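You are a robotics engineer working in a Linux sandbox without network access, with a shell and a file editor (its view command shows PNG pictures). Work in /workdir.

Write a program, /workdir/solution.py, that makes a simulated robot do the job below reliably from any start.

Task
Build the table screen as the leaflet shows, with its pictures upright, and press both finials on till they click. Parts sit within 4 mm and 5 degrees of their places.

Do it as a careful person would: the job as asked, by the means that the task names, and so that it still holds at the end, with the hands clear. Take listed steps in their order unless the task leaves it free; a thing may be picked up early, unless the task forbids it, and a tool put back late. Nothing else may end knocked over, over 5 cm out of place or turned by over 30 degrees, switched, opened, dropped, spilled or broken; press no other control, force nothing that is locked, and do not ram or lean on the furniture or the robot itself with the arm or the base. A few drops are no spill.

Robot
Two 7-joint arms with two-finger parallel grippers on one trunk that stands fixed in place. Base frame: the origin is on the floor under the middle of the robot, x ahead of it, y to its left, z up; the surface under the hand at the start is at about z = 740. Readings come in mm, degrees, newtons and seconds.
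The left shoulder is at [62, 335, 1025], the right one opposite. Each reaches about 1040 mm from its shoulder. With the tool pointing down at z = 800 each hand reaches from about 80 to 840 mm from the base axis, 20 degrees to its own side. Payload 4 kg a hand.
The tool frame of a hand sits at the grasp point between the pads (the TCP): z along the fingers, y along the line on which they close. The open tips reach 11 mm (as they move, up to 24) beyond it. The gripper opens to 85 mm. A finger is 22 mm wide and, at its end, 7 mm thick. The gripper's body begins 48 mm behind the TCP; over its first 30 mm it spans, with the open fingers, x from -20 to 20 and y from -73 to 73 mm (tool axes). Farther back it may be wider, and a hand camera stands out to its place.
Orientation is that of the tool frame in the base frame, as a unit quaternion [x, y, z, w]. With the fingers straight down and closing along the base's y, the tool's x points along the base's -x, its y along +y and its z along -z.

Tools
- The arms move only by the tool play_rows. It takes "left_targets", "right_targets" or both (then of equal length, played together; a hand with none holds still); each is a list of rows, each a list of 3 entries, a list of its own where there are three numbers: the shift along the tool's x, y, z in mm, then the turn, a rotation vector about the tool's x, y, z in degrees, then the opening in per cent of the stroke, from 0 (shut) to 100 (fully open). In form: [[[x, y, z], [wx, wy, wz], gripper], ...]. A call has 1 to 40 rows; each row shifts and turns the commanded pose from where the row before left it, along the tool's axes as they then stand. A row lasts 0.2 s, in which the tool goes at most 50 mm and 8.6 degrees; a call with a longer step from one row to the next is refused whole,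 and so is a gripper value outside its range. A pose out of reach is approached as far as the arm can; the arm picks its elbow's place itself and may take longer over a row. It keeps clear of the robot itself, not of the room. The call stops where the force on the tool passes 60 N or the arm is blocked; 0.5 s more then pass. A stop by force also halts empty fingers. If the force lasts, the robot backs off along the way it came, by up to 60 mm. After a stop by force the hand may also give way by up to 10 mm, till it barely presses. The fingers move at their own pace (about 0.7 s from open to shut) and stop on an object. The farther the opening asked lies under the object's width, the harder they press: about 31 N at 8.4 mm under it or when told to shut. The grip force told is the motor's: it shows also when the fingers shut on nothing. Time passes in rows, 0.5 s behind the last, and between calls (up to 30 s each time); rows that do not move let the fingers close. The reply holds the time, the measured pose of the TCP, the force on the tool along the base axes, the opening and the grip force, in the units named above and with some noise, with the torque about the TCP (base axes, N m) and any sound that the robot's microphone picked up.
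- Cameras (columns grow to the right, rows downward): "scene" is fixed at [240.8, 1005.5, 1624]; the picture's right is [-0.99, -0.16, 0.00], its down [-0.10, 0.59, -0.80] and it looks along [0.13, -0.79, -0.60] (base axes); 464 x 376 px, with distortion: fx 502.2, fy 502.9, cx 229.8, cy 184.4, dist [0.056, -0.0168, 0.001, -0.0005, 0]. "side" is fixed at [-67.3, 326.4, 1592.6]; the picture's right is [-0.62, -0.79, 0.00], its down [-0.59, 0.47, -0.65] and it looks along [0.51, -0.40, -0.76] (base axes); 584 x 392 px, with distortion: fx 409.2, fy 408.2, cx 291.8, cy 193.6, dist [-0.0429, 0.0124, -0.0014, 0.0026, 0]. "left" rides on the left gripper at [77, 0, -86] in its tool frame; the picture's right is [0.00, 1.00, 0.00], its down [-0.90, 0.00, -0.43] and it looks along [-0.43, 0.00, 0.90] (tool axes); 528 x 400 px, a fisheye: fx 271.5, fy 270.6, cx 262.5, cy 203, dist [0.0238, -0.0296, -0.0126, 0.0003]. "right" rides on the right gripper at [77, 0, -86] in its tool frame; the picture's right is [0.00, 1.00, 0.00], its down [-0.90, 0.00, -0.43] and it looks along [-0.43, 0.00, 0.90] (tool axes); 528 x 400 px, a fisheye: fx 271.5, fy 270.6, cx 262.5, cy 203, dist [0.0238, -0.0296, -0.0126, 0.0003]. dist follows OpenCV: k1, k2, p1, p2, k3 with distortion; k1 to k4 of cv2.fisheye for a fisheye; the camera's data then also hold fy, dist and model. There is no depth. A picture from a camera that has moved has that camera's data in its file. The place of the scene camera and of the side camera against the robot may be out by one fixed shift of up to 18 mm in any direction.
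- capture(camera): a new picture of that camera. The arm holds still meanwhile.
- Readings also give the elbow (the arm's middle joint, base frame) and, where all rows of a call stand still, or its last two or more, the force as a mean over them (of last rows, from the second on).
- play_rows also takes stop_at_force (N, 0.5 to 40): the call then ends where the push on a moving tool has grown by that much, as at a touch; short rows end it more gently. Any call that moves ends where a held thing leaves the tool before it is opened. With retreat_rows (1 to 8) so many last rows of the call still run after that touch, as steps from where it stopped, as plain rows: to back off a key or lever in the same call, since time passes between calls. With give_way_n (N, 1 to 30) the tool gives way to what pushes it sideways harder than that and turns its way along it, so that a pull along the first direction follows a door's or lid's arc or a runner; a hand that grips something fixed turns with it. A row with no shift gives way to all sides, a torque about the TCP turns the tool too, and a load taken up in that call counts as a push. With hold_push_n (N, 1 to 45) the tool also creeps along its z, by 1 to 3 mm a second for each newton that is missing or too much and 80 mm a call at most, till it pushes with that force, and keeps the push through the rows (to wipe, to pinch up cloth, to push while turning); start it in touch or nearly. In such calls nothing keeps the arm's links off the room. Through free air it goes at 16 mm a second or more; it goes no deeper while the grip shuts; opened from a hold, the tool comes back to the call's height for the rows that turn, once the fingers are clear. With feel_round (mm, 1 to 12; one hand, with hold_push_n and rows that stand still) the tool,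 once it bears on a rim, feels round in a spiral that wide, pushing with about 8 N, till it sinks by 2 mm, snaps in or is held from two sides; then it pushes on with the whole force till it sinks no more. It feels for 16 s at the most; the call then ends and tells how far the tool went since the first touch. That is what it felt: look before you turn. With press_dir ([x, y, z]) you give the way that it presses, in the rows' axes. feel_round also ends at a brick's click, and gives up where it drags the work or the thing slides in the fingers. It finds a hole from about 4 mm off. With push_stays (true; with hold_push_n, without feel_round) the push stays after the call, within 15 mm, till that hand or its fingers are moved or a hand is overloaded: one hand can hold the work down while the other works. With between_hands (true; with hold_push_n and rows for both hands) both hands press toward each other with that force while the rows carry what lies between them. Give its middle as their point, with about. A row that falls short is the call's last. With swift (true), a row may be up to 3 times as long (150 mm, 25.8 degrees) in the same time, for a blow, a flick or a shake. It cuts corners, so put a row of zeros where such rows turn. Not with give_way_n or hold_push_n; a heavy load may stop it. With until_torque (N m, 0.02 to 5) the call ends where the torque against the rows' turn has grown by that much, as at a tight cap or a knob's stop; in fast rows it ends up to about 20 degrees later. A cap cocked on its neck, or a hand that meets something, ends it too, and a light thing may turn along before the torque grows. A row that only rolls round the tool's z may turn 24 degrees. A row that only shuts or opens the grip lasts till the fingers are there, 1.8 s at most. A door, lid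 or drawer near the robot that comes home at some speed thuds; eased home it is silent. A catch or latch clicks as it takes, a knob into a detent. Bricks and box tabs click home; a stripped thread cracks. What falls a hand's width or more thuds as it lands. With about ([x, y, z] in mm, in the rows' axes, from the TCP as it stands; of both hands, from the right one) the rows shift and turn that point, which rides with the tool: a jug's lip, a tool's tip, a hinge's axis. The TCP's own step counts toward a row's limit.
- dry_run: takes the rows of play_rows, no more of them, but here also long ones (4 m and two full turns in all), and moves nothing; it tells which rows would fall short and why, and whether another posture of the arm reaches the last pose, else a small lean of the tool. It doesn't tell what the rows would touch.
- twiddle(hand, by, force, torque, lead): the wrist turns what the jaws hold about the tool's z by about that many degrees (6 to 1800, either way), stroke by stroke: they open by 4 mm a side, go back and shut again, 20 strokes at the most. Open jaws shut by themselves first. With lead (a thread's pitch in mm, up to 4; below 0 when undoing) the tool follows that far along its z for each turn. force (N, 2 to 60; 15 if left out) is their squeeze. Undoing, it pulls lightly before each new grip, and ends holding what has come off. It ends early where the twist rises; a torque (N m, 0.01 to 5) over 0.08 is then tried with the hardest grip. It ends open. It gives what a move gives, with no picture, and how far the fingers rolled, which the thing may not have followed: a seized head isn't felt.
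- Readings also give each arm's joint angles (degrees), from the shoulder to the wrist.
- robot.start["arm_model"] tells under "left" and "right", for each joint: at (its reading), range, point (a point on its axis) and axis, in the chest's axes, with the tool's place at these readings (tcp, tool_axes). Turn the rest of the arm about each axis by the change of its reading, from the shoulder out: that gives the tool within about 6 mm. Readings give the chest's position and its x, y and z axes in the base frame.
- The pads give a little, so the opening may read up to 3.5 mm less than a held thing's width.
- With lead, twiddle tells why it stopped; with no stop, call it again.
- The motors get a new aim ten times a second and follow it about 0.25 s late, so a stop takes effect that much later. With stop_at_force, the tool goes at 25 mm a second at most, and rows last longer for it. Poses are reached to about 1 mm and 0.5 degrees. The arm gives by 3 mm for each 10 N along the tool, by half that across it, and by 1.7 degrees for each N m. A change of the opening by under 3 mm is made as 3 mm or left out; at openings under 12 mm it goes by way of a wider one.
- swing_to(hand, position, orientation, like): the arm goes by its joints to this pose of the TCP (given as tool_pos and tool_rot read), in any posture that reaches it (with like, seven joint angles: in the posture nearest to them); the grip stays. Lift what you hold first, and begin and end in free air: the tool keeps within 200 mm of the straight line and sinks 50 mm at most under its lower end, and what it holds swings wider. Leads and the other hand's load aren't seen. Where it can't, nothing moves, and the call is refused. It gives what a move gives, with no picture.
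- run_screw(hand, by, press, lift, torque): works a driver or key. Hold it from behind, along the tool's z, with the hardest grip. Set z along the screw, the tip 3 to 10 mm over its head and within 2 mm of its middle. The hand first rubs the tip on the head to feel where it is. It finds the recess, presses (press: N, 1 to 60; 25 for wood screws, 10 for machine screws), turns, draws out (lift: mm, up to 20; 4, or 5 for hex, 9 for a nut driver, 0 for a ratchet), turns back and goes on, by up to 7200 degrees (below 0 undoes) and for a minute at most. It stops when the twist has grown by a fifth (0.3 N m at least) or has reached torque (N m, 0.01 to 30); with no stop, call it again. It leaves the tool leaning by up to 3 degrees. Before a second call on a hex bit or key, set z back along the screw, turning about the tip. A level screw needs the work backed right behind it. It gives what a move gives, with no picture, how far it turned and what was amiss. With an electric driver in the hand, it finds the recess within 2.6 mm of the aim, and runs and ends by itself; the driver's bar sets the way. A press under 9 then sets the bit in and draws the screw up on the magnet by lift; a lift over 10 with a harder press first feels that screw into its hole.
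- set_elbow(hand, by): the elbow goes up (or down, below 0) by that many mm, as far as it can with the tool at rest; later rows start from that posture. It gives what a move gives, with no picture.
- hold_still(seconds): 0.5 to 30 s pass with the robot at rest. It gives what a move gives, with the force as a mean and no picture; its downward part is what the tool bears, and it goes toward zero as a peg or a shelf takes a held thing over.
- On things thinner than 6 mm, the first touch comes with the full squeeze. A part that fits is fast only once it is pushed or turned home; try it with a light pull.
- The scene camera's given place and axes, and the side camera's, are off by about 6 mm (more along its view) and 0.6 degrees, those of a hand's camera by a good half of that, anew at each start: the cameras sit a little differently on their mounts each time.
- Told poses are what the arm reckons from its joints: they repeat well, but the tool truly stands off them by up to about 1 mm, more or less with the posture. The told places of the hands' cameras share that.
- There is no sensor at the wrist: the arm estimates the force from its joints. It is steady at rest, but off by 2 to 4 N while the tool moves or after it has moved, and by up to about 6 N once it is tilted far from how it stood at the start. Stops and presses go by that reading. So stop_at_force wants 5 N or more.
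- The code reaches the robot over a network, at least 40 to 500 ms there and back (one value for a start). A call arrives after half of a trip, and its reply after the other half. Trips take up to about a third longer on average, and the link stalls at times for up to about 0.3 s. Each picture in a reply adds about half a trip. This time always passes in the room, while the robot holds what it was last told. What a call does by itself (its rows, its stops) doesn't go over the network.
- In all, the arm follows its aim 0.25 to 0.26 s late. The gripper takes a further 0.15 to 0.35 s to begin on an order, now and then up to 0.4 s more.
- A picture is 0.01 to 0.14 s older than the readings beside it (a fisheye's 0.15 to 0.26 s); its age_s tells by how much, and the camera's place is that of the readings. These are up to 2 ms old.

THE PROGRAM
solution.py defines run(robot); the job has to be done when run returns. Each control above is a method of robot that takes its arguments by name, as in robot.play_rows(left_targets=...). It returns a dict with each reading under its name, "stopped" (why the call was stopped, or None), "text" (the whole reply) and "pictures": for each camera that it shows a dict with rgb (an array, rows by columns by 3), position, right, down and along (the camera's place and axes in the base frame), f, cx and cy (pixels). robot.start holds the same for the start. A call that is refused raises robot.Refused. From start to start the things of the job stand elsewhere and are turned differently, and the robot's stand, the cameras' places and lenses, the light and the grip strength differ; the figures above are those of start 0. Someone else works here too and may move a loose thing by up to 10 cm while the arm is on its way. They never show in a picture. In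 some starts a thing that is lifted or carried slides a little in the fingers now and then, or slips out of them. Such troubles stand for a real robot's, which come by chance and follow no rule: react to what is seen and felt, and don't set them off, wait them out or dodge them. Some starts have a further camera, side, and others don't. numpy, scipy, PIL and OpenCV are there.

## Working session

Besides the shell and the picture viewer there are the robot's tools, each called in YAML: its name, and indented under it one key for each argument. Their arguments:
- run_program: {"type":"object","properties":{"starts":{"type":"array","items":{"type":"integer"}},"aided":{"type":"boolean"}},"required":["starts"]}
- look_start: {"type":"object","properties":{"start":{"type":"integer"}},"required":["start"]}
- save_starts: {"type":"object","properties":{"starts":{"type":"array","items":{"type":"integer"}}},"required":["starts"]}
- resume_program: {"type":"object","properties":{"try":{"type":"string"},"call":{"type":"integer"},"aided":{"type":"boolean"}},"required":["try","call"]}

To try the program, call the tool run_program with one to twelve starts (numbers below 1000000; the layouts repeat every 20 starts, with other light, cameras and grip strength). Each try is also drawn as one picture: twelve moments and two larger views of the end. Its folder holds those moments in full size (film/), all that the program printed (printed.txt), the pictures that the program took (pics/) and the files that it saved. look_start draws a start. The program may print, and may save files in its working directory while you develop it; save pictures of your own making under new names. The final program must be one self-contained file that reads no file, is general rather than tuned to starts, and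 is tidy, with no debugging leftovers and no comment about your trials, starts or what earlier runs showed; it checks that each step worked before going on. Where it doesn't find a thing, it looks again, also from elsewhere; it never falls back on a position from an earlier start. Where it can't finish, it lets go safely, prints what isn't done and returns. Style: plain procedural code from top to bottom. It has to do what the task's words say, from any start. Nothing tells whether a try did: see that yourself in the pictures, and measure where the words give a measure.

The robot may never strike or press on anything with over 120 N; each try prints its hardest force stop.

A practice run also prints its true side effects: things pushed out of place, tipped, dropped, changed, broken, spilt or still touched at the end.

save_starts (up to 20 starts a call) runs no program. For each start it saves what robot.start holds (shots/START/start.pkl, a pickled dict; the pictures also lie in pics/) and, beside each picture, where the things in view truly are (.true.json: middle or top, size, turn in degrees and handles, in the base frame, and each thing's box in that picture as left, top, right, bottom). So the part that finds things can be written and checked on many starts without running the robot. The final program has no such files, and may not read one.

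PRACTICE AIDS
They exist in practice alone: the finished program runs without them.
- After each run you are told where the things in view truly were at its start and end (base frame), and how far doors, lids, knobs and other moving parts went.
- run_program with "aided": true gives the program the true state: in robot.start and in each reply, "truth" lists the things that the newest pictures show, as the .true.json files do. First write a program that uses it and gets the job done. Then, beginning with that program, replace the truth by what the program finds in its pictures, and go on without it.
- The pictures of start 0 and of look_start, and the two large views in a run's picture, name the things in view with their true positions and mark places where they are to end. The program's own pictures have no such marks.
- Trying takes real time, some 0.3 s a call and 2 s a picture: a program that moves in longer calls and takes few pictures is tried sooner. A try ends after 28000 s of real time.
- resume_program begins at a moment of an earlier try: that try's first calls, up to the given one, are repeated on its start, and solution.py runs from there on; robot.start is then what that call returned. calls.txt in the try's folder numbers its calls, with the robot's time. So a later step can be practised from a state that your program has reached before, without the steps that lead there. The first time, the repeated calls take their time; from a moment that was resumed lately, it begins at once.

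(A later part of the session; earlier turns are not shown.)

run_program:
  starts: [240,241,242,243,245,246,247,249,250,251,252,258]
  aided: true

```text
start 240: the program ran to its end; ended at 1357 s after 824 calls; force stops 0; side effects: none; picture: runs/042_start240/film.png
truly, at the start (base frame, mm): screen base middle [389.0, -7.0, 756.0], turned -127.0 degrees; carved brace middle [415.0, -182.0, 789.0], turned -90.0 degrees; carved brace middle [414.0, -244.0, 789.0], turned -90.0 degrees; carved brace middle [414.0, -306.0, 789.0], turned -90.0 degrees; carved brace middle [414.0, -368.0, 789.0], turned -90.0 degrees; grooved post middle [503.0, -225.0, 851.0], turned 180.0 degrees; grooved post middle [502.0, -325.0, 851.0], turned 180.0 degrees; narrow panel middle [466.0, 300.0, 769.0], turned -91.0 degrees; middle rail middle [406.0, 301.0, 756.0], turned -91.0 degrees; plum blossom panel middle [536.0, 298.0, 801.0], turned -91.0 degrees; top rail middle [336.0, 278.0, 767.0], turned 69.0 degrees; brass finial middle [340.0, -290.0, 758.0], turned 74.0 degrees; brass finial middle [539.0, -268.0, 758.0], turned -62.0 degrees; post board middle [433.0, -275.0, 755.0], turned -90.0 degrees; panel board middle [441.0, 300.0, 751.0], turned -91.0 degrees
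truly, at the end (base frame, mm): screen base middle [388.0, -7.0, 756.0], turned -127.0 degrees; carved brace middle [366.0, -90.0, 798.0], turned -127.0 degrees; carved brace middle [314.0, -50.0, 798.0], turned 53.0 degrees; carved brace middle [410.0, 77.0, 798.0], turned 53.0 degrees; carved brace middle [463.0, 37.0, 798.0], turned -127.0 degrees; grooved post middle [340.0, -70.0, 854.0], turned 53.0 degrees; grooved post middle [436.0, 57.0, 854.0], turned -127.0 degrees; narrow panel middle [388.0, -7.0, 793.0], turned -127.0 degrees; middle rail middle [389.0, -7.0, 820.0], turned 53.0 degrees; plum blossom panel middle [388.0, -7.0, 879.0], turned -127.0 degrees; top rail middle [389.0, -7.0, 951.0], turned 53.0 degrees; brass finial middle [338.0, -73.0, 960.0], turned -44.0 degrees; brass finial middle [439.0, 60.0, 960.0], turned -75.0 degrees; post board middle [433.0, -275.0, 755.0], turned -90.0 degrees; panel board middle [441.0, 300.0, 751.0], turned -91.0 degrees
Trying again: the brace slipped out of the right hand
Trying again: the brace has slid in the fingers
The screen is built.
real 1685 cpu 139 sim 1356.6

start 241: the program ran to its end; ended at 1138 s after 657 calls; force stops 0; side effects: none; picture: runs/042_start241/film.png
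truly, at the start (base frame, mm): screen base middle [329.0, 21.0, 756.0], turned -33.0 degrees; carved brace middle [406.0, -197.0, 789.0], turned -94.0 degrees; carved brace middle [402.0, -259.0, 789.0], turned -94.0 degrees; carved brace middle [398.0, -321.0, 789.0], turned -94.0 degrees; carved brace middle [393.0, -382.0, 789.0], turned -94.0 degrees; grooved post middle [491.0, -246.0, 851.0], turned 176.0 degrees; grooved post middle [484.0, -346.0, 851.0], turned 176.0 degrees; narrow panel middle [457.0, 366.0, 769.0], turned -96.0 degrees; middle rail middle [397.0, 373.0, 756.0], turned -96.0 degrees; plum blossom panel middle [526.0, 358.0, 801.0], turned -96.0 degrees; top rail middle [320.0, 290.0, 767.0], turned -85.0 degrees; brass finial middle [350.0, -190.0, 758.0], turned -109.0 degrees; brass finial middle [569.0, -291.0, 749.0], turned -156.0 degrees; post board middle [418.0, -291.0, 755.0], turned -94.0 degrees; screen leaflet middle [775.0, 24.0, 873.0], turned -95.0 degrees
truly, at the end (base frame, mm): screen base middle [329.0, 21.0, 756.0], turned -34.0 degrees; carved brace middle [414.0, 5.0, 798.0], turned -34.0 degrees; carved brace middle [378.0, -50.0, 798.0], turned 146.0 degrees; carved brace middle [281.0, 93.0, 798.0], turned -34.0 degrees; carved brace middle [244.0, 38.0, 798.0], turned 147.0 degrees; grooved post middle [396.0, -23.0, 855.0], turned 146.0 degrees; grooved post middle [263.0, 65.0, 855.0], turned -33.0 degrees; narrow panel middle [329.0, 21.0, 793.0], turned -33.0 degrees; middle rail middle [329.0, 21.0, 820.0], turned -33.0 degrees; plum blossom panel middle [329.0, 21.0, 879.0], turned 147.0 degrees; top rail middle [329.0, 21.0, 951.0], turned -33.0 degrees; brass finial middle [399.0, -25.0, 960.0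], turned -102.0 degrees; brass finial middle [260.0, 67.0, 960.0], turned -147.0 degrees; post board middle [418.0, -291.0, 755.0], turned -94.0 degrees; panel board middle [432.0, 369.0, 751.0], turned -96.0 degrees
The screen is built.
real 1521 cpu 136 sim 1138.4

start 242: the program ran to its end; ended at 1074 s after 650 calls; force stops 0; side effects: none; picture: runs/042_start242/film.png
truly, at the start (base frame, mm): screen base middle [336.0, 67.0, 756.0], turned -164.0 degrees; carved brace middle [428.0, -233.0, 789.0], turned -100.0 degrees; carved brace middle [418.0, -294.0, 789.0], turned -100.0 degrees; carved brace middle [407.0, -355.0, 789.0], turned -100.0 degrees; carved brace middle [396.0, -416.0, 789.0], turned -100.0 degrees; grooved post middle [508.0, -291.0, 851.0], turned 170.0 degrees; grooved post middle [491.0, -389.0, 851.0], turned 170.0 degrees; narrow panel middle [457.0, 332.0, 769.0], turned -89.0 degrees; middle rail middle [397.0, 369.0, 756.0], turned 70.0 degrees; plum blossom panel middle [527.0, 333.0, 801.0], turned -89.0 degrees; top rail middle [332.0, 330.0, 767.0], turned -89.0 degrees; brass finial middle [482.0, -441.0, 758.0], turned 104.0 degrees; brass finial middle [481.0, -244.0, 758.0], turned 159.0 degrees; post board middle [430.0, -328.0, 755.0], turned -100.0 degrees; screen leaflet middle [750.0, -67.0, 873.0], turned -110.0 degrees; panel board middle [432.0, 331.0, 751.0], turned -89.0 degrees
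truly, at the end (base frame, mm): screen base middle [336.0, 67.0, 756.0], turned -164.0 degrees; carved brace middle [269.0, 13.0, 798.0], turned -164.0 degrees; carved brace middle [250.0, 77.0, 798.0], turned 16.0 degrees; carved brace middle [422.0, 58.0, 798.0], turned -164.0 degrees; carved brace middle [404.0, 121.0, 798.0], turned 16.0 degrees; grooved post middle [259.0, 45.0, 854.0], turned 16.0 degrees; grooved post middle [413.0, 90.0, 854.0], turned -164.0 degrees; narrow panel middle [336.0, 68.0, 793.0], turned 16.0 degrees; middle rail middle [336.0, 68.0, 820.0], turned -164.0 degrees; plum blossom panel middle [336.0, 67.0, 879.0], turned -164.0 degrees; top rail middle [336.0, 67.0, 951.0], turned -164.0 degrees; brass finial middle [256.0, 44.0, 960.0], turned -82.0 degrees; brass finial middle [416.0, 91.0, 960.0], turned -111.0 degrees; post board middle [430.0, -328.0, 755.0], turned -100.0 degrees; panel board middle [432.0, 331.0, 751.0], turned -89.0 degrees
The screen is built.
real 1421 cpu 104 sim 1074.1

start 243: the program ran to its end; ended at 1023 s after 660 calls; force stops 0; side effects: none; picture: runs/042_start243/film.png
truly, at the start (base frame, mm): screen base middle [377.0, 5.0, 756.0], turned 61.0 degrees; carved brace middle [465.0, -253.0, 789.0], turned -90.0 degrees; carved brace middle [465.0, -315.0, 789.0], turned -90.0 degrees; carved brace middle [465.0, -377.0, 789.0], turned -90.0 degrees; carved brace middle [465.0, -439.0, 789.0], turned -90.0 degrees; grooved post middle [554.0, -296.0, 851.0], turned 180.0 degrees; grooved post middle [554.0, -396.0, 851.0], turned 180.0 degrees; narrow panel middle [519.0, 370.0, 769.0], turned -88.0 degrees; middle rail middle [484.0, 292.0, 756.0], turned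 90.0 degrees; plum blossom panel middle [589.0, 373.0, 801.0], turned -88.0 degrees; top rail middle [361.0, 299.0, 765.0], turned 67.0 degrees; brass finial middle [593.0, -442.0, 758.0], turned 13.0 degrees; brass finial middle [503.0, -408.0, 758.0], turned -40.0 degrees; post board middle [484.0, -346.0, 755.0], turned -90.0 degrees; screen leaflet middle [803.0, -77.0, 873.0], turned -98.0 degrees; panel board middle [494.0, 369.0, 751.0], turned -88.0 degrees
truly, at the end (base frame, mm): screen base middle [377.0, 5.0, 756.0], turned 61.0 degrees; carved brace middle [386.0, 91.0, 798.0], turned 61.0 degrees; carved brace middle [444.0, 59.0, 798.0], turned -118.0 degrees; carved brace middle [309.0, -49.0, 798.0], turned 61.0 degrees; carved brace middle [367.0, -81.0, 798.0], turned -119.0 degrees; grooved post middle [415.0, 75.0, 855.0], turned -118.0 degrees; grooved post middle [338.0, -65.0, 855.0], turned 61.0 degrees; narrow panel middle [377.0, 5.0, 793.0], turned -119.0 degrees; middle rail middle [377.0, 5.0, 820.0], turned 61.0 degrees; plum blossom panel middle [377.0, 5.0, 879.0], turned 61.0 degrees; top rail middle [377.0, 5.0, 951.0], turned -119.0 degrees; brass finial middle [417.0, 78.0, 960.0], turned -65.0 degrees; brass finial middle [337.0, -68.0, 960.0], turned -37.0 degrees; post board middle [484.0, -346.0, 755.0], turned -90.0 degrees; panel board middle [494.0, 369.0, 751.0], turned -88.0 degrees
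Trying again: the brace has slid in the fingers
Trying again: the finial has slid in the fingers
The screen is built.
real 1416 cpu 109 sim 1023.1

start 245: the program ran to its end; ended at 1601 s after 854 calls; force stops 0; side effects: none; picture: runs/042_start245/film.png
truly, at the start (base frame, mm): screen base middle [498.0, 10.0, 756.0], turned 15.0 degrees; carved brace middle [486.0, -240.0, 789.0], turned -97.0 degrees; carved brace middle [478.0, -302.0, 789.0], turned -97.0 degrees; carved brace middle [470.0, -363.0, 789.0], turned -97.0 degrees; carved brace middle [463.0, -425.0, 789.0], turned -97.0 degrees; grooved post middle [568.0, -294.0, 851.0], turned 173.0 degrees; grooved post middle [556.0, -393.0, 851.0], turned 173.0 degrees; narrow panel middle [509.0, 379.0, 769.0], turned -86.0 degrees; middle rail middle [450.0, 422.0, 756.0], turned 71.0 degrees; plum blossom panel middle [579.0, 384.0, 801.0], turned -86.0 degrees; top rail middle [385.0, 242.0, 765.0], turned 12.0 degrees; brass finial middle [648.0, -315.0, 749.0], turned -168.0 degrees; brass finial middle [515.0, -379.0, 758.0], turned 146.0 degrees; post board middle [492.0, -335.0, 755.0], turned -97.0 degrees
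truly, at the end (base frame, mm): screen base middle [499.0, 10.0, 756.0], turned 15.0 degrees; carved brace middle [430.0, -43.0, 798.0], turned -165.0 degrees; carved brace middle [413.0, 21.0, 798.0], turned 15.0 degrees; carved brace middle [567.0, 62.0, 798.0], turned 15.0 degrees; carved brace middle [585.0, -1.0, 798.0], turned -165.0 degrees; grooved post middle [576.0, 30.0, 855.0], turned -165.0 degrees; grooved post middle [421.0, -11.0, 854.0], turned 15.0 degrees; narrow panel middle [499.0, 10.0, 793.0], turned 15.0 degrees; middle rail middle [498.0, 10.0, 820.0], turned -165.0 degrees; plum blossom panel middle [499.0, 10.0, 879.0], turned -165.0 degrees; top rail middle [498.0, 10.0, 951.0], turned 15.0 degrees; brass finial middle [418.0, -12.0, 960.0], turned 128.0 degrees; brass finial middle [579.0, 31.0, 960.0], turned -97.0 degrees; post board middle [492.0, -335.0, 755.0], turned -97.0 degrees; panel board middle [484.0, 377.0, 751.0], turned -86.0 degrees
Trying again: the brace slipped out of the right hand
Trying again: the post slipped out of the right hand
Trying again: the plum panel has slid in the fingers
The screen is built.
real 1940 cpu 172 sim 1601.0

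start 246: the program ran to its end; ended at 1409 s after 707 calls; force stops 0; side effects: none; picture: runs/042_start246/film.png
truly, at the start (base frame, mm): screen base middle [404.0, 25.0, 756.0], turned 56.0 degrees; carved brace middle [427.0, -177.0, 789.0], turned -90.0 degrees; carved brace middle [427.0, -239.0, 789.0], turned -90.0 degrees; carved brace middle [427.0, -301.0, 789.0], turned -90.0 degrees; carved brace middle [427.0, -363.0, 789.0], turned -90.0 degrees; grooved post middle [515.0, -220.0, 851.0], turned -180.0 degrees; grooved post middle [515.0, -320.0, 851.0], turned -180.0 degrees; narrow panel middle [454.0, 327.0, 769.0], turned -83.0 degrees; middle rail middle [391.0, 336.0, 756.0], turned -98.0 degrees; plum blossom panel middle [524.0, 335.0, 801.0], turned -83.0 degrees; top rail middle [310.0, 422.0, 767.0], turned -112.0 degrees; brass finial middle [311.0, -292.0, 749.0], turned 76.0 degrees; brass finial middle [389.0, -326.0, 758.0], turned 121.0 degrees; screen leaflet middle [766.0, 27.0, 873.0], turned -104.0 degrees; post board middle [445.0, -270.0, 755.0], turned -90.0 degrees; panel board middle [430.0, 324.0, 751.0], turned -83.0 degrees
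truly, at the end (base frame, mm): screen base middle [403.0, 25.0, 756.0], turned 57.0 degrees; carved brace middle [387.0, -60.0, 798.0], turned -124.0 degrees; carved brace middle [332.0, -24.0, 798.0], turned 56.0 degrees; carved brace middle [475.0, 73.0, 798.0], turned -123.0 degrees; carved brace middle [420.0, 110.0, 798.0], turned 57.0 degrees; grooved post middle [359.0, -42.0, 854.0], turned 56.0 degrees; grooved post middle [447.0, 92.0, 854.0], turned -123.0 degrees; narrow panel middle [403.0, 24.0, 793.0], turned -124.0 degrees; middle rail middle [404.0, 25.0, 820.0], turned -123.0 degrees; plum blossom panel middle [404.0, 25.0, 879.0], turned -123.0 degrees; top rail middle [404.0, 25.0, 951.0], turned -123.0 degrees; brass finial middle [357.0, -45.0, 960.0], turned -101.0 degrees; brass finial middle [449.0, 94.0, 960.0], turned -85.0 degrees; post board middle [445.0, -270.0, 755.0], turned -90.0 degrees; panel board middle [429.0, 324.0, 751.0], turned -83.0 degrees
The screen is built.
real 1751 cpu 114 sim 1409.0

start 247: the program ran to its end; ended at 1382 s after 680 calls; force stops 0; side effects: none; picture: runs/042_start247/film.png
truly, at the start (base frame, mm): screen base middle [438.0, -20.0, 756.0], turned -63.0 degrees; carved brace middle [476.0, -227.0, 789.0], turned -90.0 degrees; carved brace middle [476.0, -289.0, 789.0], turned -90.0 degrees; carved brace middle [476.0, -351.0, 789.0], turned -90.0 degrees; carved brace middle [476.0, -413.0, 789.0], turned -90.0 degrees; grooved post middle [565.0, -270.0, 851.0], turned -180.0 degrees; grooved post middle [565.0, -370.0, 851.0], turned -180.0 degrees; narrow panel middle [516.0, 345.0, 769.0], turned -100.0 degrees; middle rail middle [457.0, 356.0, 756.0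], turned -100.0 degrees; plum blossom panel middle [584.0, 333.0, 801.0], turned -100.0 degrees; top rail middle [411.0, 318.0, 767.0], turned -104.0 degrees; brass finial middle [376.0, -362.0, 758.0], turned -86.0 degrees; brass finial middle [559.0, -211.0, 758.0], turned -28.0 degrees; post board middle [495.0, -320.0, 755.0], turned -90.0 degrees; screen leaflet middle [794.0, -97.0, 873.0], turned -72.0 degrees
truly, at the end (base frame, mm): screen base middle [437.0, -20.0, 756.0], turned -63.0 degrees; carved brace middle [503.0, -77.0, 798.0], turned -63.0 degrees; carved brace middle [444.0, -106.0, 798.0], turned 117.0 degrees; carved brace middle [431.0, 66.0, 798.0], turned -63.0 degrees; carved brace middle [372.0, 36.0, 798.0], turned 117.0 degrees; grooved post middle [473.0, -91.0, 855.0], turned 117.0 degrees; grooved post middle [401.0, 51.0, 855.0], turned -64.0 degrees; narrow panel middle [438.0, -21.0, 793.0], turned -63.0 degrees; middle rail middle [438.0, -20.0, 820.0], turned -63.0 degrees; plum blossom panel middle [437.0, -21.0, 879.0], turned 117.0 degrees; top rail middle [437.0, -20.0, 951.0], turned 117.0 degrees; brass finial middle [475.0, -94.0, 960.0], turned -117.0 degrees; brass finial middle [400.0, 54.0, 960.0], turned 96.0 degrees; post board middle [495.0, -320.0, 755.0], turned -90.0 degrees; panel board middle [491.0, 350.0, 751.0], turned -100.0 degrees
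The screen is built.
real 1609 cpu 95 sim 1381.9

start 249: the program ran to its end; ended at 1258 s after 721 calls; force stops 0; side effects: none; picture: runs/042_start249/film.png
truly, at the start (base frame, mm): screen base middle [503.0, 25.0, 756.0], turned -83.0 degrees; carved brace middle [449.0, -180.0, 789.0], turned -99.0 degrees; carved brace middle [439.0, -241.0, 789.0], turned -99.0 degrees; carved brace middle [428.0, -302.0, 789.0], turned -99.0 degrees; carved brace middle [418.0, -363.0, 789.0], turned -99.0 degrees; grooved post middle [529.0, -237.0, 851.0], turned 171.0 degrees; grooved post middle [513.0, -335.0, 851.0], turned 171.0 degrees; narrow panel middle [507.0, 388.0, 769.0], turned -106.0 degrees; middle rail middle [449.0, 405.0, 756.0], turned -106.0 degrees; plum blossom panel middle [574.0, 369.0, 801.0], turned -106.0 degrees; top rail middle [387.0, 424.0, 767.0], turned -106.0 degrees; brass finial middle [603.0, -344.0, 749.0], turned 153.0 degrees; brass finial middle [368.0, -427.0, 749.0], turned 79.0 degrees; post board middle [452.0, -274.0, 755.0], turned -99.0 degrees; screen leaflet middle [771.0, 96.0, 873.0], turned -86.0 degrees; panel board middle [483.0, 395.0, 751.0], turned -106.0 degrees
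truly, at the end (base frame, mm): screen base middle [502.0, 25.0, 756.0], turned -83.0 degrees; carved brace middle [545.0, -50.0, 798.0], turned -83.0 degrees; carved brace middle [479.0, -59.0, 798.0], turned 97.0 degrees; carved brace middle [525.0, 108.0, 798.0], turned -83.0 degrees; carved brace middle [460.0, 100.0, 798.0], turned 97.0 degrees; grooved post middle [512.0, -54.0, 855.0], turned 97.0 degrees; grooved post middle [492.0, 104.0, 855.0], turned -83.0 degrees; narrow panel middle [502.0, 25.0, 793.0], turned -83.0 degrees; middle rail middle [503.0, 25.0, 820.0], turned -83.0 degrees; plum blossom panel middle [502.0, 25.0, 879.0], turned -83.0 degrees; top rail middle [502.0, 25.0, 951.0], turned -83.0 degrees; brass finial middle [513.0, -58.0, 960.0], turned 34.0 degrees; brass finial middle [492.0, 107.0, 960.0], turned -59.0 degrees; panel board middle [483.0, 395.0, 751.0], turned -106.0 degrees; post board middle [452.0, -274.0, 755.0], turned -99.0 degrees
The screen is built.
real 1531 cpu 102 sim 1257.7

start 250: the program ran to its end; ended at 1071 s after 675 calls; force stops 0; side effects: none; picture: runs/042_start250/film.png
truly, at the start (base frame, mm): screen base middle [442.0, -91.0, 756.0], turned -101.0 degrees; carved brace middle [399.0, -255.0, 789.0], turned -85.0 degrees; carved brace middle [404.0, -317.0, 789.0], turned -85.0 degrees; carved brace middle [409.0, -379.0, 789.0], turned -85.0 degrees; carved brace middle [414.0, -441.0, 789.0], turned -85.0 degrees; grooved post middle [491.0, -291.0, 851.0], turned -175.0 degrees; grooved post middle [499.0, -391.0, 851.0], turned -175.0 degrees; narrow panel middle [454.0, 305.0, 769.0], turned -70.0 degrees; middle rail middle [370.0, 361.0, 756.0],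 turned 138.0 degrees; plum blossom panel middle [520.0, 329.0, 801.0], turned -70.0 degrees; top rail middle [337.0, 261.0, 767.0], turned -70.0 degrees; brass finial middle [454.0, -408.0, 758.0], turned -15.0 degrees; brass finial middle [503.0, -445.0, 758.0], turned -149.0 degrees; post board middle [425.0, -346.0, 755.0], turned -85.0 degrees; screen leaflet middle [723.0, -56.0, 873.0], turned -84.0 degrees; panel board middle [431.0, 296.0, 751.0], turned -70.0 degrees
truly, at the end (base frame, mm): screen base middle [443.0, -91.0, 756.0], turned -101.0 degrees; carved brace middle [460.0, -176.0, 798.0], turned -101.0 degrees; carved brace middle [395.0, -163.0, 798.0], turned 79.0 degrees; carved brace middle [490.0, -19.0, 798.0], turned -100.0 degrees; carved brace middle [425.0, -6.0, 798.0], turned 79.0 degrees; grooved post middle [428.0, -170.0, 854.0], turned 79.0 degrees; grooved post middle [458.0, -13.0, 854.0], turned -101.0 degrees; narrow panel middle [442.0, -91.0, 793.0], turned -101.0 degrees; middle rail middle [442.0, -91.0, 820.0], turned -101.0 degrees; plum blossom panel middle [442.0, -91.0, 879.0], turned 79.0 degrees; top rail middle [442.0, -91.0, 951.0], turned -101.0 degrees; brass finial middle [458.0, -9.0, 960.0], turned 162.0 degrees; brass finial middle [427.0, -173.0, 960.0], turned -79.0 degrees; post board middle [425.0, -346.0, 755.0], turned -85.0 degrees; panel board middle [431.0, 296.0, 751.0], turned -70.0 degrees
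Trying again: the right arm's swing ended early: stopped (right hand): the arm was blocked (arm near the robot's body); the commanded pose is now the measured one
The screen is built.
real 1450 cpu 104 sim 1071.4

start 251: the program ran to its end; ended at 1349 s after 688 calls; force stops 0; side effects: none; picture: runs/042_start251/film.png
truly, at the start (base frame, mm): screen base middle [464.0, 44.0, 756.0], turned 15.0 degrees; carved brace middle [458.0, -187.0, 789.0], turned -84.0 degrees; carved brace middle [464.0, -249.0, 789.0], turned -84.0 degrees; carved brace middle [470.0, -310.0, 789.0], turned -84.0 degrees; carved brace middle [477.0, -372.0, 789.0], turned -84.0 degrees; grooved post middle [550.0, -221.0, 851.0], turned -174.0 degrees; grooved post middle [560.0, -320.0, 851.0], turned -174.0 degrees; narrow panel middle [515.0, 333.0, 769.0], turned -101.0 degrees; middle rail middle [456.0, 344.0, 756.0], turned -101.0 degrees; plum blossom panel middle [584.0, 320.0, 801.0], turned -101.0 degrees; top rail middle [389.0, 390.0, 767.0], turned -101.0 degrees; brass finial middle [495.0, -94.0, 749.0], turned -68.0 degrees; brass finial middle [600.0, -336.0, 758.0], turned 81.0 degrees; post board middle [486.0, -278.0, 755.0], turned -84.0 degrees; panel board middle [491.0, 338.0, 751.0], turned -101.0 degrees
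truly, at the end (base frame, mm): screen base middle [464.0, 44.0, 756.0], turned 15.0 degrees; carved brace middle [395.0, -8.0, 798.0], turned -165.0 degrees; carved brace middle [378.0, 56.0, 798.0], turned 15.0 degrees; carved brace middle [550.0, 33.0, 798.0], turned -165.0 degrees; carved brace middle [533.0, 97.0, 798.0], turned 15.0 degrees; grooved post middle [386.0, 24.0, 855.0], turned 15.0 degrees; grooved post middle [541.0, 65.0, 855.0], turned -165.0 degrees; narrow panel middle [464.0, 44.0, 793.0], turned 15.0 degrees; middle rail middle [464.0, 44.0, 820.0], turned 14.0 degrees; plum blossom panel middle [464.0, 44.0, 879.0], turned -165.0 degrees; top rail middle [464.0, 45.0, 951.0], turned -165.0 degrees; brass finial middle [383.0, 23.0, 960.0], turned -99.0 degrees; brass finial middle [544.0, 66.0, 960.0], turned -112.0 degrees; post board middle [486.0, -278.0, 755.0], turned -84.0 degrees; panel board middle [491.0, 338.0, 751.0], turned -101.0 degrees
The screen is built.
real 1655 cpu 103 sim 1348.3

start 252: the program ran to its end; ended at 1485 s after 855 calls; force stops 0; side effects: none; picture: runs/042_start252/film.png
truly, at the start (base frame, mm): screen base middle [454.0, 5.0, 756.0], turned -30.0 degrees; carved brace middle [527.0, -227.0, 789.0], turned -90.0 degrees; carved brace middle [527.0, -289.0, 789.0], turned -90.0 degrees; carved brace middle [527.0, -351.0, 789.0], turned -90.0 degrees; carved brace middle [527.0, -413.0, 789.0], turned -90.0 degrees; grooved post middle [615.0, -270.0, 851.0], turned -180.0 degrees; grooved post middle [615.0, -370.0, 851.0], turned -180.0 degrees; narrow panel middle [571.0, 288.0, 769.0], turned -91.0 degrees; middle rail middle [511.0, 289.0, 756.0], turned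 -91.0 degrees; plum blossom panel middle [641.0, 287.0, 801.0], turned -91.0 degrees; top rail middle [382.0, 231.0, 751.0], turned 97.0 degrees; brass finial middle [444.0, -208.0, 758.0], turned 165.0 degrees; brass finial middle [411.0, -426.0, 749.0], turned 118.0 degrees; post board middle [545.0, -320.0, 755.0], turned -90.0 degrees; screen leaflet middle [809.0, -40.0, 873.0], turned -97.0 degrees; panel board middle [546.0, 288.0, 751.0], turned -91.0 degrees
truly, at the end (base frame, mm): screen base middle [455.0, 6.0, 756.0], turned -31.0 degrees; carved brace middle [369.0, 18.0, 798.0], turned 149.0 degrees; carved brace middle [403.0, 75.0, 798.0], turned -31.0 degrees; carved brace middle [507.0, -63.0, 798.0], turned 149.0 degrees; carved brace middle [541.0, -6.0, 798.0], turned -31.0 degrees; grooved post middle [387.0, 47.0, 855.0], turned -31.0 degrees; grooved post middle [524.0, -34.0, 855.0], turned 149.0 degrees; narrow panel middle [456.0, 6.0, 793.0], turned -31.0 degrees; middle rail middle [455.0, 6.0, 820.0], turned -31.0 degrees; plum blossom panel middle [455.0, 6.0, 879.0], turned 149.0 degrees; top rail middle [455.0, 7.0, 951.0], turned 149.0 degrees; brass finial middle [384.0, 49.0, 960.0], turned -112.0 degrees; brass finial middle [526.0, -36.0, 960.0], turned 129.0 degrees; post board middle [545.0, -320.0, 755.0], turned -90.0 degrees; panel board middle [546.0, 288.0, 751.0], turned -91.0 degrees
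Trying again: the finial slipped out of the right hand
Trying again: the right hand holds 30 mm, which is not the finial
The screen is built.
real 1795 cpu 150 sim 1484.7

start 258: the program ran to its end; ended at 1696 s after 899 calls; force stops 0; side effects: none; picture: runs/042_start258/film.png
truly, at the start (base frame, mm): screen base middle [442.0, 4.0, 756.0], turned 9.0 degrees; carved brace middle [530.0, -188.0, 789.0], turned -95.0 degrees; carved brace middle [524.0, -250.0, 789.0], turned -95.0 degrees; carved brace middle [518.0, -312.0, 789.0], turned -95.0 degrees; carved brace middle [513.0, -374.0, 789.0], turned -95.0 degrees; grooved post middle [614.0, -239.0, 851.0], turned 175.0 degrees; grooved post middle [605.0, -339.0, 851.0], turned 175.0 degrees; narrow panel middle [551.0, 324.0, 769.0], turned -107.0 degrees; middle rail middle [493.0, 342.0, 756.0], turned -107.0 degrees; plum blossom panel middle [618.0, 304.0, 801.0], turned -107.0 degrees; top rail middle [424.0, 393.0, 767.0], turned 44.0 degrees; brass finial middle [675.0, -130.0, 749.0], turned -122.0 degrees; brass finial middle [648.0, -283.0, 758.0], turned 102.0 degrees; post board middle [540.0, -283.0, 755.0], turned -95.0 degrees
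truly, at the end (base frame, mm): screen base middle [442.0, 4.0, 756.0], turned 9.0 degrees; carved brace middle [369.0, -41.0, 798.0], turned -171.0 degrees; carved brace middle [358.0, 25.0, 798.0], turned 9.0 degrees; carved brace middle [527.0, -16.0, 798.0], turned -171.0 degrees; carved brace middle [516.0, 49.0, 798.0], turned 9.0 degrees; grooved post middle [363.0, -8.0, 854.0], turned 9.0 degrees; grooved post middle [521.0, 17.0, 854.0], turned -171.0 degrees; narrow panel middle [442.0, 5.0, 793.0], turned 9.0 degrees; middle rail middle [442.0, 5.0, 820.0], turned 8.0 degrees; plum blossom panel middle [443.0, 4.0, 879.0], turned -171.0 degrees; top rail middle [443.0, 4.0, 951.0], turned 9.0 degrees; brass finial middle [525.0, 17.0, 960.0], turned -148.0 degrees; brass finial middle [360.0, -8.0, 960.0], turned -89.0 degrees; post board middle [540.0, -283.0, 755.0], turned -95.0 degrees; panel board middle [527.0, 332.0, 751.0], turned -107.0 degrees
Trying again: the brace does not line up
Trying again: the brace does not line up
Trying again: the right hand holds 0 mm, which is not the finial
Trying again: the right hand holds 0 mm, which is not the finial
Trying again: the right hand holds 0 mm, which is not the finial
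Trying again: the finial slipped out of the right hand
The screen is built.
real 2154 cpu 284 sim 1696.3
```

```bash
cd /workdir; cp /tmp/solution_041.py solution.py; grep -i "leant\|blocked\|REFUSED\|REC ERROR" runs/042_*/notes.txt | cut -c1-220; cat runs/042_*/notes.txt | grep -o "stop: .*" | sed 's/[-0-9.]\+/#/g' | cut -c1-130 | sort | uniq -c | sort -rn | head -14
```

```text
runs/042_start250/notes.txt:[442 t710] stop: stopped (right hand): the arm was blocked (arm near the robot's body); the commanded pose is now the measured one ['stops so far: 1', "stopped (right hand): the arm was blocke
runs/042_start250/notes.txt:[442 t710] seat_part TROUBLE the right arm's swing ended early: stopped (right hand): the arm was blocked (arm near the robot's body); the commanded pose is now the measured one
runs/042_start250/notes.txt:[442 t710] fit_part TROUBLE the right arm's swing ended early: stopped (right hand): the arm was blocked (arm near the robot's body); the commanded pose is now the measured one
    674 stop: None ['head pan, tilt: [#, #]'] [[#, #, #], [#, #, #]]
    187 stop: None ['stops so far: #'] [[#, #, #], [#, #, #]]
     20 stop: None ['heard: snap'] [[#, #, #], [#, #, #]]
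     11 stop: stopped in row # (right hand): the force on the tool changed by as much as was asked; the commanded pose now lies on the row
      2 stop: stopped (right hand): the held thing left the tool; the commanded pose is now the measured one ['heard: thud', 'stopped (rig
      2 stop: stopped (right hand): the held thing left the tool; the commanded pose is now the measured one ['head pan, tilt: [#, #]', 'h
      2 stop: None ['heard: snap', 'stops so far: #'] [[#, #, #], [#, #, #]]
      2 stop: None ['head pan, tilt: [#, #]', 'heard: snap'] [[#, #, #], [#, #, #]]
      1 stop: stopped in row # (right hand): the held thing left the tool; the commanded pose is now the measured one ['stopped in row # (
      1 stop: stopped in row # (left hand): the force on the tool changed by as much as was asked; the commanded pose now lies on the row'
      1 stop: stopped (right hand): the held thing left the tool; the commanded pose is now the measured one ['stopped (right hand): the h
      1 stop: stopped (right hand): the arm was blocked (arm near the robot's body); the commanded pose is now the measured one ['stops so
```

```bash
cd /workdir && cmp solution.py /tmp/solution_041.py && echo same && wc -l solution.py && python -c "import ast;ast.parse(open('solution.py').read())" && grep -nE "open\(|truth|imwrite|pickle|np\.save|\.dump" solution.py | head; ls runs | tail -15
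```

```text
same
2084 solution.py
041_start228
041_start229
041_start233
042_start240
042_start241
042_start242
042_start243
042_start245
042_start246
042_start247
042_start249
042_start250
042_start251
042_start252
042_start258
```

```bash
cd /workdir && python tools/calls.py runs/042_start250 434 447 2>&1 | cut -c1-420 | head -60; ls runs/042_start250; cat runs/042_start250/printed.txt | cut -c1-220 | tail -50
```

```text
434 swing l 694.3 [  24.2   29.4    1.    53.8   -0.3   96.9 -118. ] -> [ 534.6  119.4 1118.9] F [ 0.9  0.6 -2. ] w 5.5 28.8 q [  23   30   -1   54    1   97 -119] 
435 swing l 695.6 [  35.9   34.     0.5   46.1   -0.2   99.9 -122.3] -> [ 502.4   10.6 1117.8] F [ 0.6  1.6 -2.5] w 5.5 28.5 q [  36   34    2   46    0  100 -122] 
436 swing l 696.9 [  47.5   38.6    0.    38.4    0.   103.  -126.6] -> [ 443.3  -91.5 1114.6] F [ 0.5  0.8 -2.5] w 5.5 28.5 q [  48   39    0   38    0  103 -127] 
437 play_ l 697.8 2r [ 0.   0.  44.1] [0. 0. 0.] g0  -> [ 443.2  -91.7 1070.9] F [ 1.7  0.9 -0.7] w 5.5 29.1 q [  48   38    0   49    0   94 -127] 
438 swing r 701.9 [115.1 -16.5  27.9 129.6  46.4  74.9  61.3] -> [ 284.1 -167.5 1050.8] F [0.8 0.7 1.3] w 85.1 0.0 q [115 -16  28 130  46  75  61] 
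439 swing r 703.2 [106.7 -14.1  27.7 129.9  38.8  75.3  48.8] -> [ 271.  -210.5 1028.1] F [-0.6  0.9 -0.6] w 85.1 0.1 q [105 -14  27 130  38  75  49] 
440 swing r 705.3 [ 89.8  -9.3  27.3 130.5  23.5  76.1  24. ] -> [ 220.2 -270.7  993.2] F [-0.8  0.2 -2.2] w 85.1 0.1 q [ 93 -10  30 131  24  77  23] 
441 swing r 708.5 [ 55.9   0.3  26.6 131.8  -7.   77.6 -25.7] -> [ 117.8 -252.3  968.3] F [-0.6 -2.7 -1.2] w 85.1 0.0 q [ 67   0  38 132  -7  78 -26] 
442 swing r 709.5 [ 22.1   9.8  25.8 133.  -37.5  79.2 -75.4] -> [ 118.1 -250.8  968.7] F [-1.7 -3.  -1.6] w 85.1 0.1 q [ 67   0  38 132  -7  78 -26] ['stops so far: 1', "stopped (right hand): the arm was blocked (arm near the robot's body); the commanded pose is now the measured one"]
443 play_ l 710.7 2r [  0.   0. -35.] [0. 0. 0.] g0  -> [ 443.3  -91.3 1104.5] F [ 0.   1.4 -2.2] w 5.5 28.7 q [  48   38    0   41    0  101 -127] ['stops so far: 1']
444 swing l 712.0 [  47.5   38.2    0.    40.9    0.   100.9 -115.3] -> [ 443.7  -91.  1104.6] F [ 0.3  1.3 -1.6] w 5.5 28.8 q [  47   38   -2   41    1  101 -116] ['stops so far: 1']
445 swing l 713.3 [  47.5   38.2    0.    40.9    0.   100.9 -104.1] -> [ 443.4  -91.4 1104.8] F [ 1.3  1.  -0.9] w 5.5 29.2 q [  47   38   -1   41    1  101 -105] ['stops so far: 1']
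446 swing l 714.6 [ 47.5  38.2   0.   40.9   0.  100.9 -92.8] -> [ 443.6  -91.5 1105.5] F [ 2.1  0.4 -0.8] w 5.5 28.6 q [ 47  38   0  40   0 101 -93] ['stops so far: 1']
447 swing l 716.0 [ 47.5  38.2   0.   40.9   0.  100.9 -81.6] -> [ 443.6  -91.6 1105. ] F [ 1.1 -0.5 -1.9] w 5.5 28.8 q [ 48  38   0  40   0 101 -82] ['stops so far: 1']
calls.txt
film
film.png
log.pkl
notes.txt
pics
printed.txt
snaps.pkl
solution.py
Trying again: the right arm's swing ended early: stopped (right hand): the arm was blocked (arm near the robot's body); the commanded pose is now the measured one
The screen is built.
real 1450 cpu 104 sim 1071.4
```

```bash
cd /workdir && wc -l src/*.py && grep -nE "start [0-9]|tried|trial|debug|TODO|earlier run|practice|aided" solution.py | head; grep -n "^def " solution.py | wc -l; grep -nE "body|trunk|chest" solution.py | head -30; grep -n "" runs/042_start250/notes.txt | cut -c1-200 | sed -n 1,5p
```

```text
   298 src/a_shapes.py
   171 src/b_vision.py
   427 src/c_motion.py
   404 src/d_finding.py
   345 src/e_grasping.py
   439 src/f_building.py
  2084 total
481:    """A step did not work out; it may be tried again."""
1483:    """The best fit of a part near where it was, with all the ways round tried that look nearly the same."""
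1776:        tried = 0
1778:            if tried == 6 or SIDE[hand] * (wrist_at(pose) - wrist_at(where(carrier)))[1] < 40:
1786:                tried += 1
172
223:    body = [box((-20, 20), (-36, 36), (-103, -54), ROBOT), box((-55, -30), (-12, 12), (-123, -83), ROBOT),
227:    return shape(pads + backs + links + body + [camera], 6.0)
494:    chest = shift(*start["chest position"])
495:    chest[:3, :3] = np.array(start["chest axes"]).T
500:        arms[hand] = {"zero": np.array(model["at"]), "range": np.array(model["range"]), "tool": chest @ tool,
501:                      "points": carry(chest, np.array(model["point"])),
502:                      "axes": unit(np.array(model["axis"]) @ chest[:3, :3].T),
1990:        if joints is None or any(clearance(body, others) < 30 for body in bodies):
1:[28 t68] survey [('base', 0), ('leaflet', 0.76), ('post boa', 0.86), ('panel bo', 0.79), ('post', 0.81), ('post', 0.85), ('plum pan', 0.89), ('narrow p', 0.75), ('brace', 0.88), ('brace', 0.9), ('br
2:[33 t105] close r brace [0.59 0.18] 0.89 d [-0.2 -0.5 -0.  -0.   0.  -0.2] E[-0.8  0.7  0.7] y-0.2 t0.0/0 
3:[37 t111] grip r brace 9.9 cost 0.0
4:[49 t129] meas r brace 1.0 0.78 d [-0.3 -0.3  0.6  0.1 -0.7 -0.1] E[-1.1  0.5 -0.2] y0.3 t0.7/0 | base E[-0.4  1.1  0.1] y0.1 t0.0/0
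5:[54 t134] meas r brace 1.0 0.76 d [ 0.1 -0.   0.3 -0.  -0.2  0. ] E[-1.1  0.3 -0.2] y0.3 t0.3/0 | base E[-0.1  0.8  0.2] y0.2 t0.0/0
```

```bash
cd /workdir && ls src && cat src/b_*.py
```

```text
a_shapes.py
b_vision.py
c_motion.py
d_finding.py
e_grasping.py
f_building.py

# ---------------------------------------------------------------- pictures

# Usual brightness, redness and yellowness of each stuff, in units of how much these vary.
LOOKS = np.array([[0, 0, 0], [-2.2, 4.5, 0], [0, 0, 0], [-0.8, -2.0, 4.0], [-5.5, 1.0, -1.5], [-1.7, 0, -1.8],
                  [-2.2, -3.5, -2.5], [0.3, 0, -1.8], [-4.5, 0, -2.0]])


def make_view(picture, hand, tool, width):
    axes = Rotation.from_matrix(np.array([picture["right"], picture["down"], picture["along"]]).T)
    told = shift(*picture["position"])
    told[:3, :3] = axes.as_matrix()
    rgb = np.asarray(picture["rgb"], np.float32)
    red, green, blue = np.log(cv2.GaussianBlur(rgb, (0, 0), 0.8) + 10).transpose(2, 0, 1)
    looks = np.dstack([(red + green + blue) / 3 / 0.4, (red - green - 0.6 * (green - blue)) / 0.1,
                       (green - blue) / 0.13])
    return {"hand": hand, "told": told, "pose": told, "width": width, "gripper": hand_at(tool, width),
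            "rgb": rgb, "light": 255 * (rgb / 255) ** 2.2, "looks": looks,
            "focus": np.array([picture["f"], picture["fy"]]), "centre": np.array([picture["cx"], picture["cy"]]),
            "lens": np.array(picture["dist"])}


def to_pixels(view, points):
    """Pixels of points given in the camera's own axes."""
    across = np.hypot(points[..., 0], points[..., 1]) + 1e-9
    angle = np.minimum(np.arctan2(across, points[..., 2]), 1.25)
    bent = angle * np.polyval(np.r_[view["lens"][::-1], 1.0], angle ** 2)
    return points[..., :2] * (bent / across)[..., None] * view["focus"] + view["centre"]


def to_rays(view, pixels):
    angles = np.linspace(0, 1.25, 50)
    flat = (pixels - view["centre"]) / view["focus"]
    bent = angles * np.polyval(np.r_[view["lens"][::-1], 1.0], angles ** 2)
    angle = np.interp(np.linalg.norm(flat, axis=1), bent, angles)
    return np.c_[unit(flat) * np.sin(angle)[:, None], np.cos(angle)] @ view["pose"][:3, :3].T


def project(view, points):
    return to_pixels(view, carry(inverse(view["pose"]), points))


def in_picture(view, pixels):
    size = np.array(view["rgb"].shape[1::-1])
    return ((pixels > 4) & (pixels < size - 5)).all(-1) & (
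        np.linalg.norm((pixels - view["centre"]) / view["focus"], axis=-1) < 0.93)


def sample(image, pixels):
    pixels = pixels.astype(np.float32)
    return cv2.remap(image, pixels[..., 0], pixels[..., 1], cv2.INTER_CUBIC, borderMode=cv2.BORDER_REPLICATE)


def outline(view, item, others):
    """The item's edge points that should show in this view, and the change of looks across each."""
    form, eye = item["shape"], view["pose"][:3, 3]
    points = carry(item["pose"], form["points"])
    rays, far = unit(points - eye), np.linalg.norm(points - eye, axis=1)
    sideways = np.cross(rays, form["tangents"] @ item["pose"][:3, :3].T)
    chosen = np.flatnonzero((np.linalg.norm(sideways, axis=1) > 0.25) & in_picture(view, project(view, points)))
    rays, far, sideways = rays[chosen], far[chosen], unit(sideways[chosen])
    items = [item] + [one for one in others + [view["gripper"]] if one is not item and "view" not in item]
    offsets = np.array([-2.0, -0.25, 0.25, 2.0])[:, None, None] / view["focus"][0]
    hits = cast(eye, unit(rays + offsets * sideways).reshape(-1, 3), items)
    distance, stuff, owner = (values.reshape(4, -1) for values in hits)
    good = ((owner[1:3] == 0) & (abs(distance[1:3] - far) < 4)).any(0) & (distance[1:3] > far - 4).all(0)
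    blurred = (stuff == ROBOT) & (owner != 0) & ((distance < far + 2) | (stuff != BRASS).all(0))
    good &= (stuff[0] == stuff[1]) & (stuff[2] == stuff[3]) & ~blurred.any(0)
    change = LOOKS[stuff[2]] - LOOKS[stuff[1]]
    good &= np.linalg.norm(change, axis=1) > 1
    chosen = chosen[good]
    return {"points": form["points"][chosen], "sideways": sideways[good] @ item["pose"][:3, :3],
            "change": unit(change[good])}


def find_edges(view, edges, seen_as, reach):
    """Looks across each edge point for the expected change. Gives pixels, normals and which were found."""
    points = carry(seen_as, edges["points"])
    pixels = to_pixels(view, points)
    normals = unit(to_pixels(view, points + 0.2 * edges["sideways"] @ seen_as[:3, :3].T) - pixels)
    tangents = normals[:, ::-1] * [1, -1]
    steps = np.arange(-reach - 4, reach + 4.01, 0.5)
    lines = pixels[:, None] + steps[None, :, None] * normals[:, None]
    looks, rgb = (sum(sample(image, lines + side * tangents[:, None]) for side in (-1, 0, 1)) / 3
                  for image in (view["looks"], view["light"]))
    level = np.einsum("nsc,nc->ns", looks, edges["change"])
    rise = level[:, 10:-6] - level[:, 6:-10]
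    best = (np.minimum(rise, 2.5 + 0.15 * rise) * (1 - 0.35 * (steps[8:-8] / (reach + 1)) ** 2)).argmax(1)
    rows = np.arange(len(best))
    found = rise[rows, best] > 0.55
    best = best + 8
    contrast = unit(rgb[rows, best + 4] - rgb[rows, best - 4])
    level = np.einsum("nsc,nc->ns", rgb, contrast)
    window = best[:, None] + np.arange(-4, 5)
    slope = level[rows[:, None], window + 2] - level[rows[:, None], window - 2]
    peak = slope[:, 1:-1].argmax(1) + 1
    before, top, after = (slope[rows, peak + k] for k in (-1, 0, 1))
    fraction = np.clip(0.5 * (after - before) / np.maximum(2 * top - before - after, 1e-3), -0.5, 0.5)
    offset = steps[best] + 0.5 * (peak - 4 + fraction)
    return pixels + offset[:, None] * normals, normals, found, offset


def adjust(pairs, seen_as, spread, reaches, start=None):
    """Finds the numbers for which the edges of all (view, outline) pairs meet those in the pictures.

    seen_as(numbers) gives each pair's pose in its camera; spread tells how far each number may be from zero.
    Also gives, for each pair, how many edge points are met and how many there are."""
    numbers = np.zeros(len(spread)) if start is None else start.copy()
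    used = [i for i, (_, edges) in enumerate(pairs) if len(edges["points"])]
    for reach in reaches:
        poses = np.array(seen_as(numbers))
        slopes = np.array([np.array(seen_as(numbers + 1e-3 * e)) - poses for e in np.eye(len(spread))]) / 1e-3
        matrix, errors = [np.zeros((0, len(spread)))], [np.zeros(0)]
        for i in used:
            view, edges = pairs[i]
            _, normals, found, offset = find_edges(view, edges, poses[i], reach)
            points = carry(poses[i], edges["points"])
            pixels = to_pixels(view, points)
            pull = np.stack([((to_pixels(view, points + 0.01 * e) - pixels) * normals).sum(1) / 0.01
                             for e in np.eye(3)], axis=1)
            lever = pull[:, :, None] * np.c_[edges["points"], np.ones(len(points))][:, None, :]
            matrix.append((lever.reshape(-1, 12) @ slopes[:, i, :3].reshape(-1, 12).T)[found])
            errors.append(offset[found])
        matrix, errors = np.vstack(matrix), np.concatenate(errors)
        change = np.zeros(len(spread))
        for scale in np.maximum(reach * np.array([0.8, 0.5, 0.3, 0.25]), 0.5):
            weights = 1 / (1 + ((errors - matrix @ change) / scale) ** 2) / max(1.0, scale) ** 2
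            change = np.linalg.solve((matrix.T * weights) @ matrix + np.diag(1 / spread ** 2),
                                     (matrix.T * weights) @ errors - numbers / spread ** 2)
        numbers = numbers + change
    poses, tally = seen_as(numbers), np.zeros((len(pairs), 2))
    for i in used:
        _, _, found, offset = find_edges(*pairs[i], poses[i], 2)
        tally[i] = (found * np.clip(2 - abs(offset) / 0.7, 0, 1)).sum(), len(found)
    return numbers, tally


def fit(views, items, others, freedoms, rounds=((9, 6, 4), (3, 2, 2))):
    """Moves items and cameras till the items' edges meet the pictures; gives the share met for each item.

    A freedom is (members, pivot, spread): the members move together about the pivot's axes, or each about
    its own if there is none. An item with a view of its own is looked for in that view alone."""
    members = views + items
    first = [member["pose"] for member in members]
    moves = [[k for k, freedom in enumerate(freedoms) if among(member, freedom[0])] for member in members]
    pivots = [None if pivot is None else (pivot, inverse(pivot)) for _, pivot, _ in freedoms]
    spread = np.maximum(np.concatenate([freedom[2] for freedom in freedoms]), 1e-3)
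    links = [(v, len(views) + i) for v, view in enumerate(views) for i, item in enumerate(items)
             if item.get("view", view) is view]

    def poses_for(numbers):
        steps, poses = [nudge(step) for step in numbers.reshape(-1, 6)], []
        for pose, chosen in zip(first, moves):
            for k in chosen:
                pose = pose @ steps[k] if pivots[k] is None else pivots[k][0] @ steps[k] @ pivots[k][1] @ pose
            poses.append(pose)
        return np.array(poses)

    def seen_as(numbers):
        poses = poses_for(numbers)
        return inverse(poses[[v for v, _ in links]]) @ poses[[i for _, i in links]]

    numbers, present = None, [item for item in items if "view" not in item]
    present += [other for other in others if not among(other, items)]
    for reaches in rounds:
        pairs = [(members[v], outline(members[v], members[i], present)) for v, i in links]
        numbers, tally = adjust(pairs, seen_as, spread, reaches, numbers)
        for member, pose in zip(members, poses_for(numbers)):
            member["pose"] = pose
    owners = np.array([i for _, i in links]) - len(views)
    return [tally[owners == i, 0].sum() / (tally[owners == i, 1].sum() + 8) for i in range(len(items))]
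```

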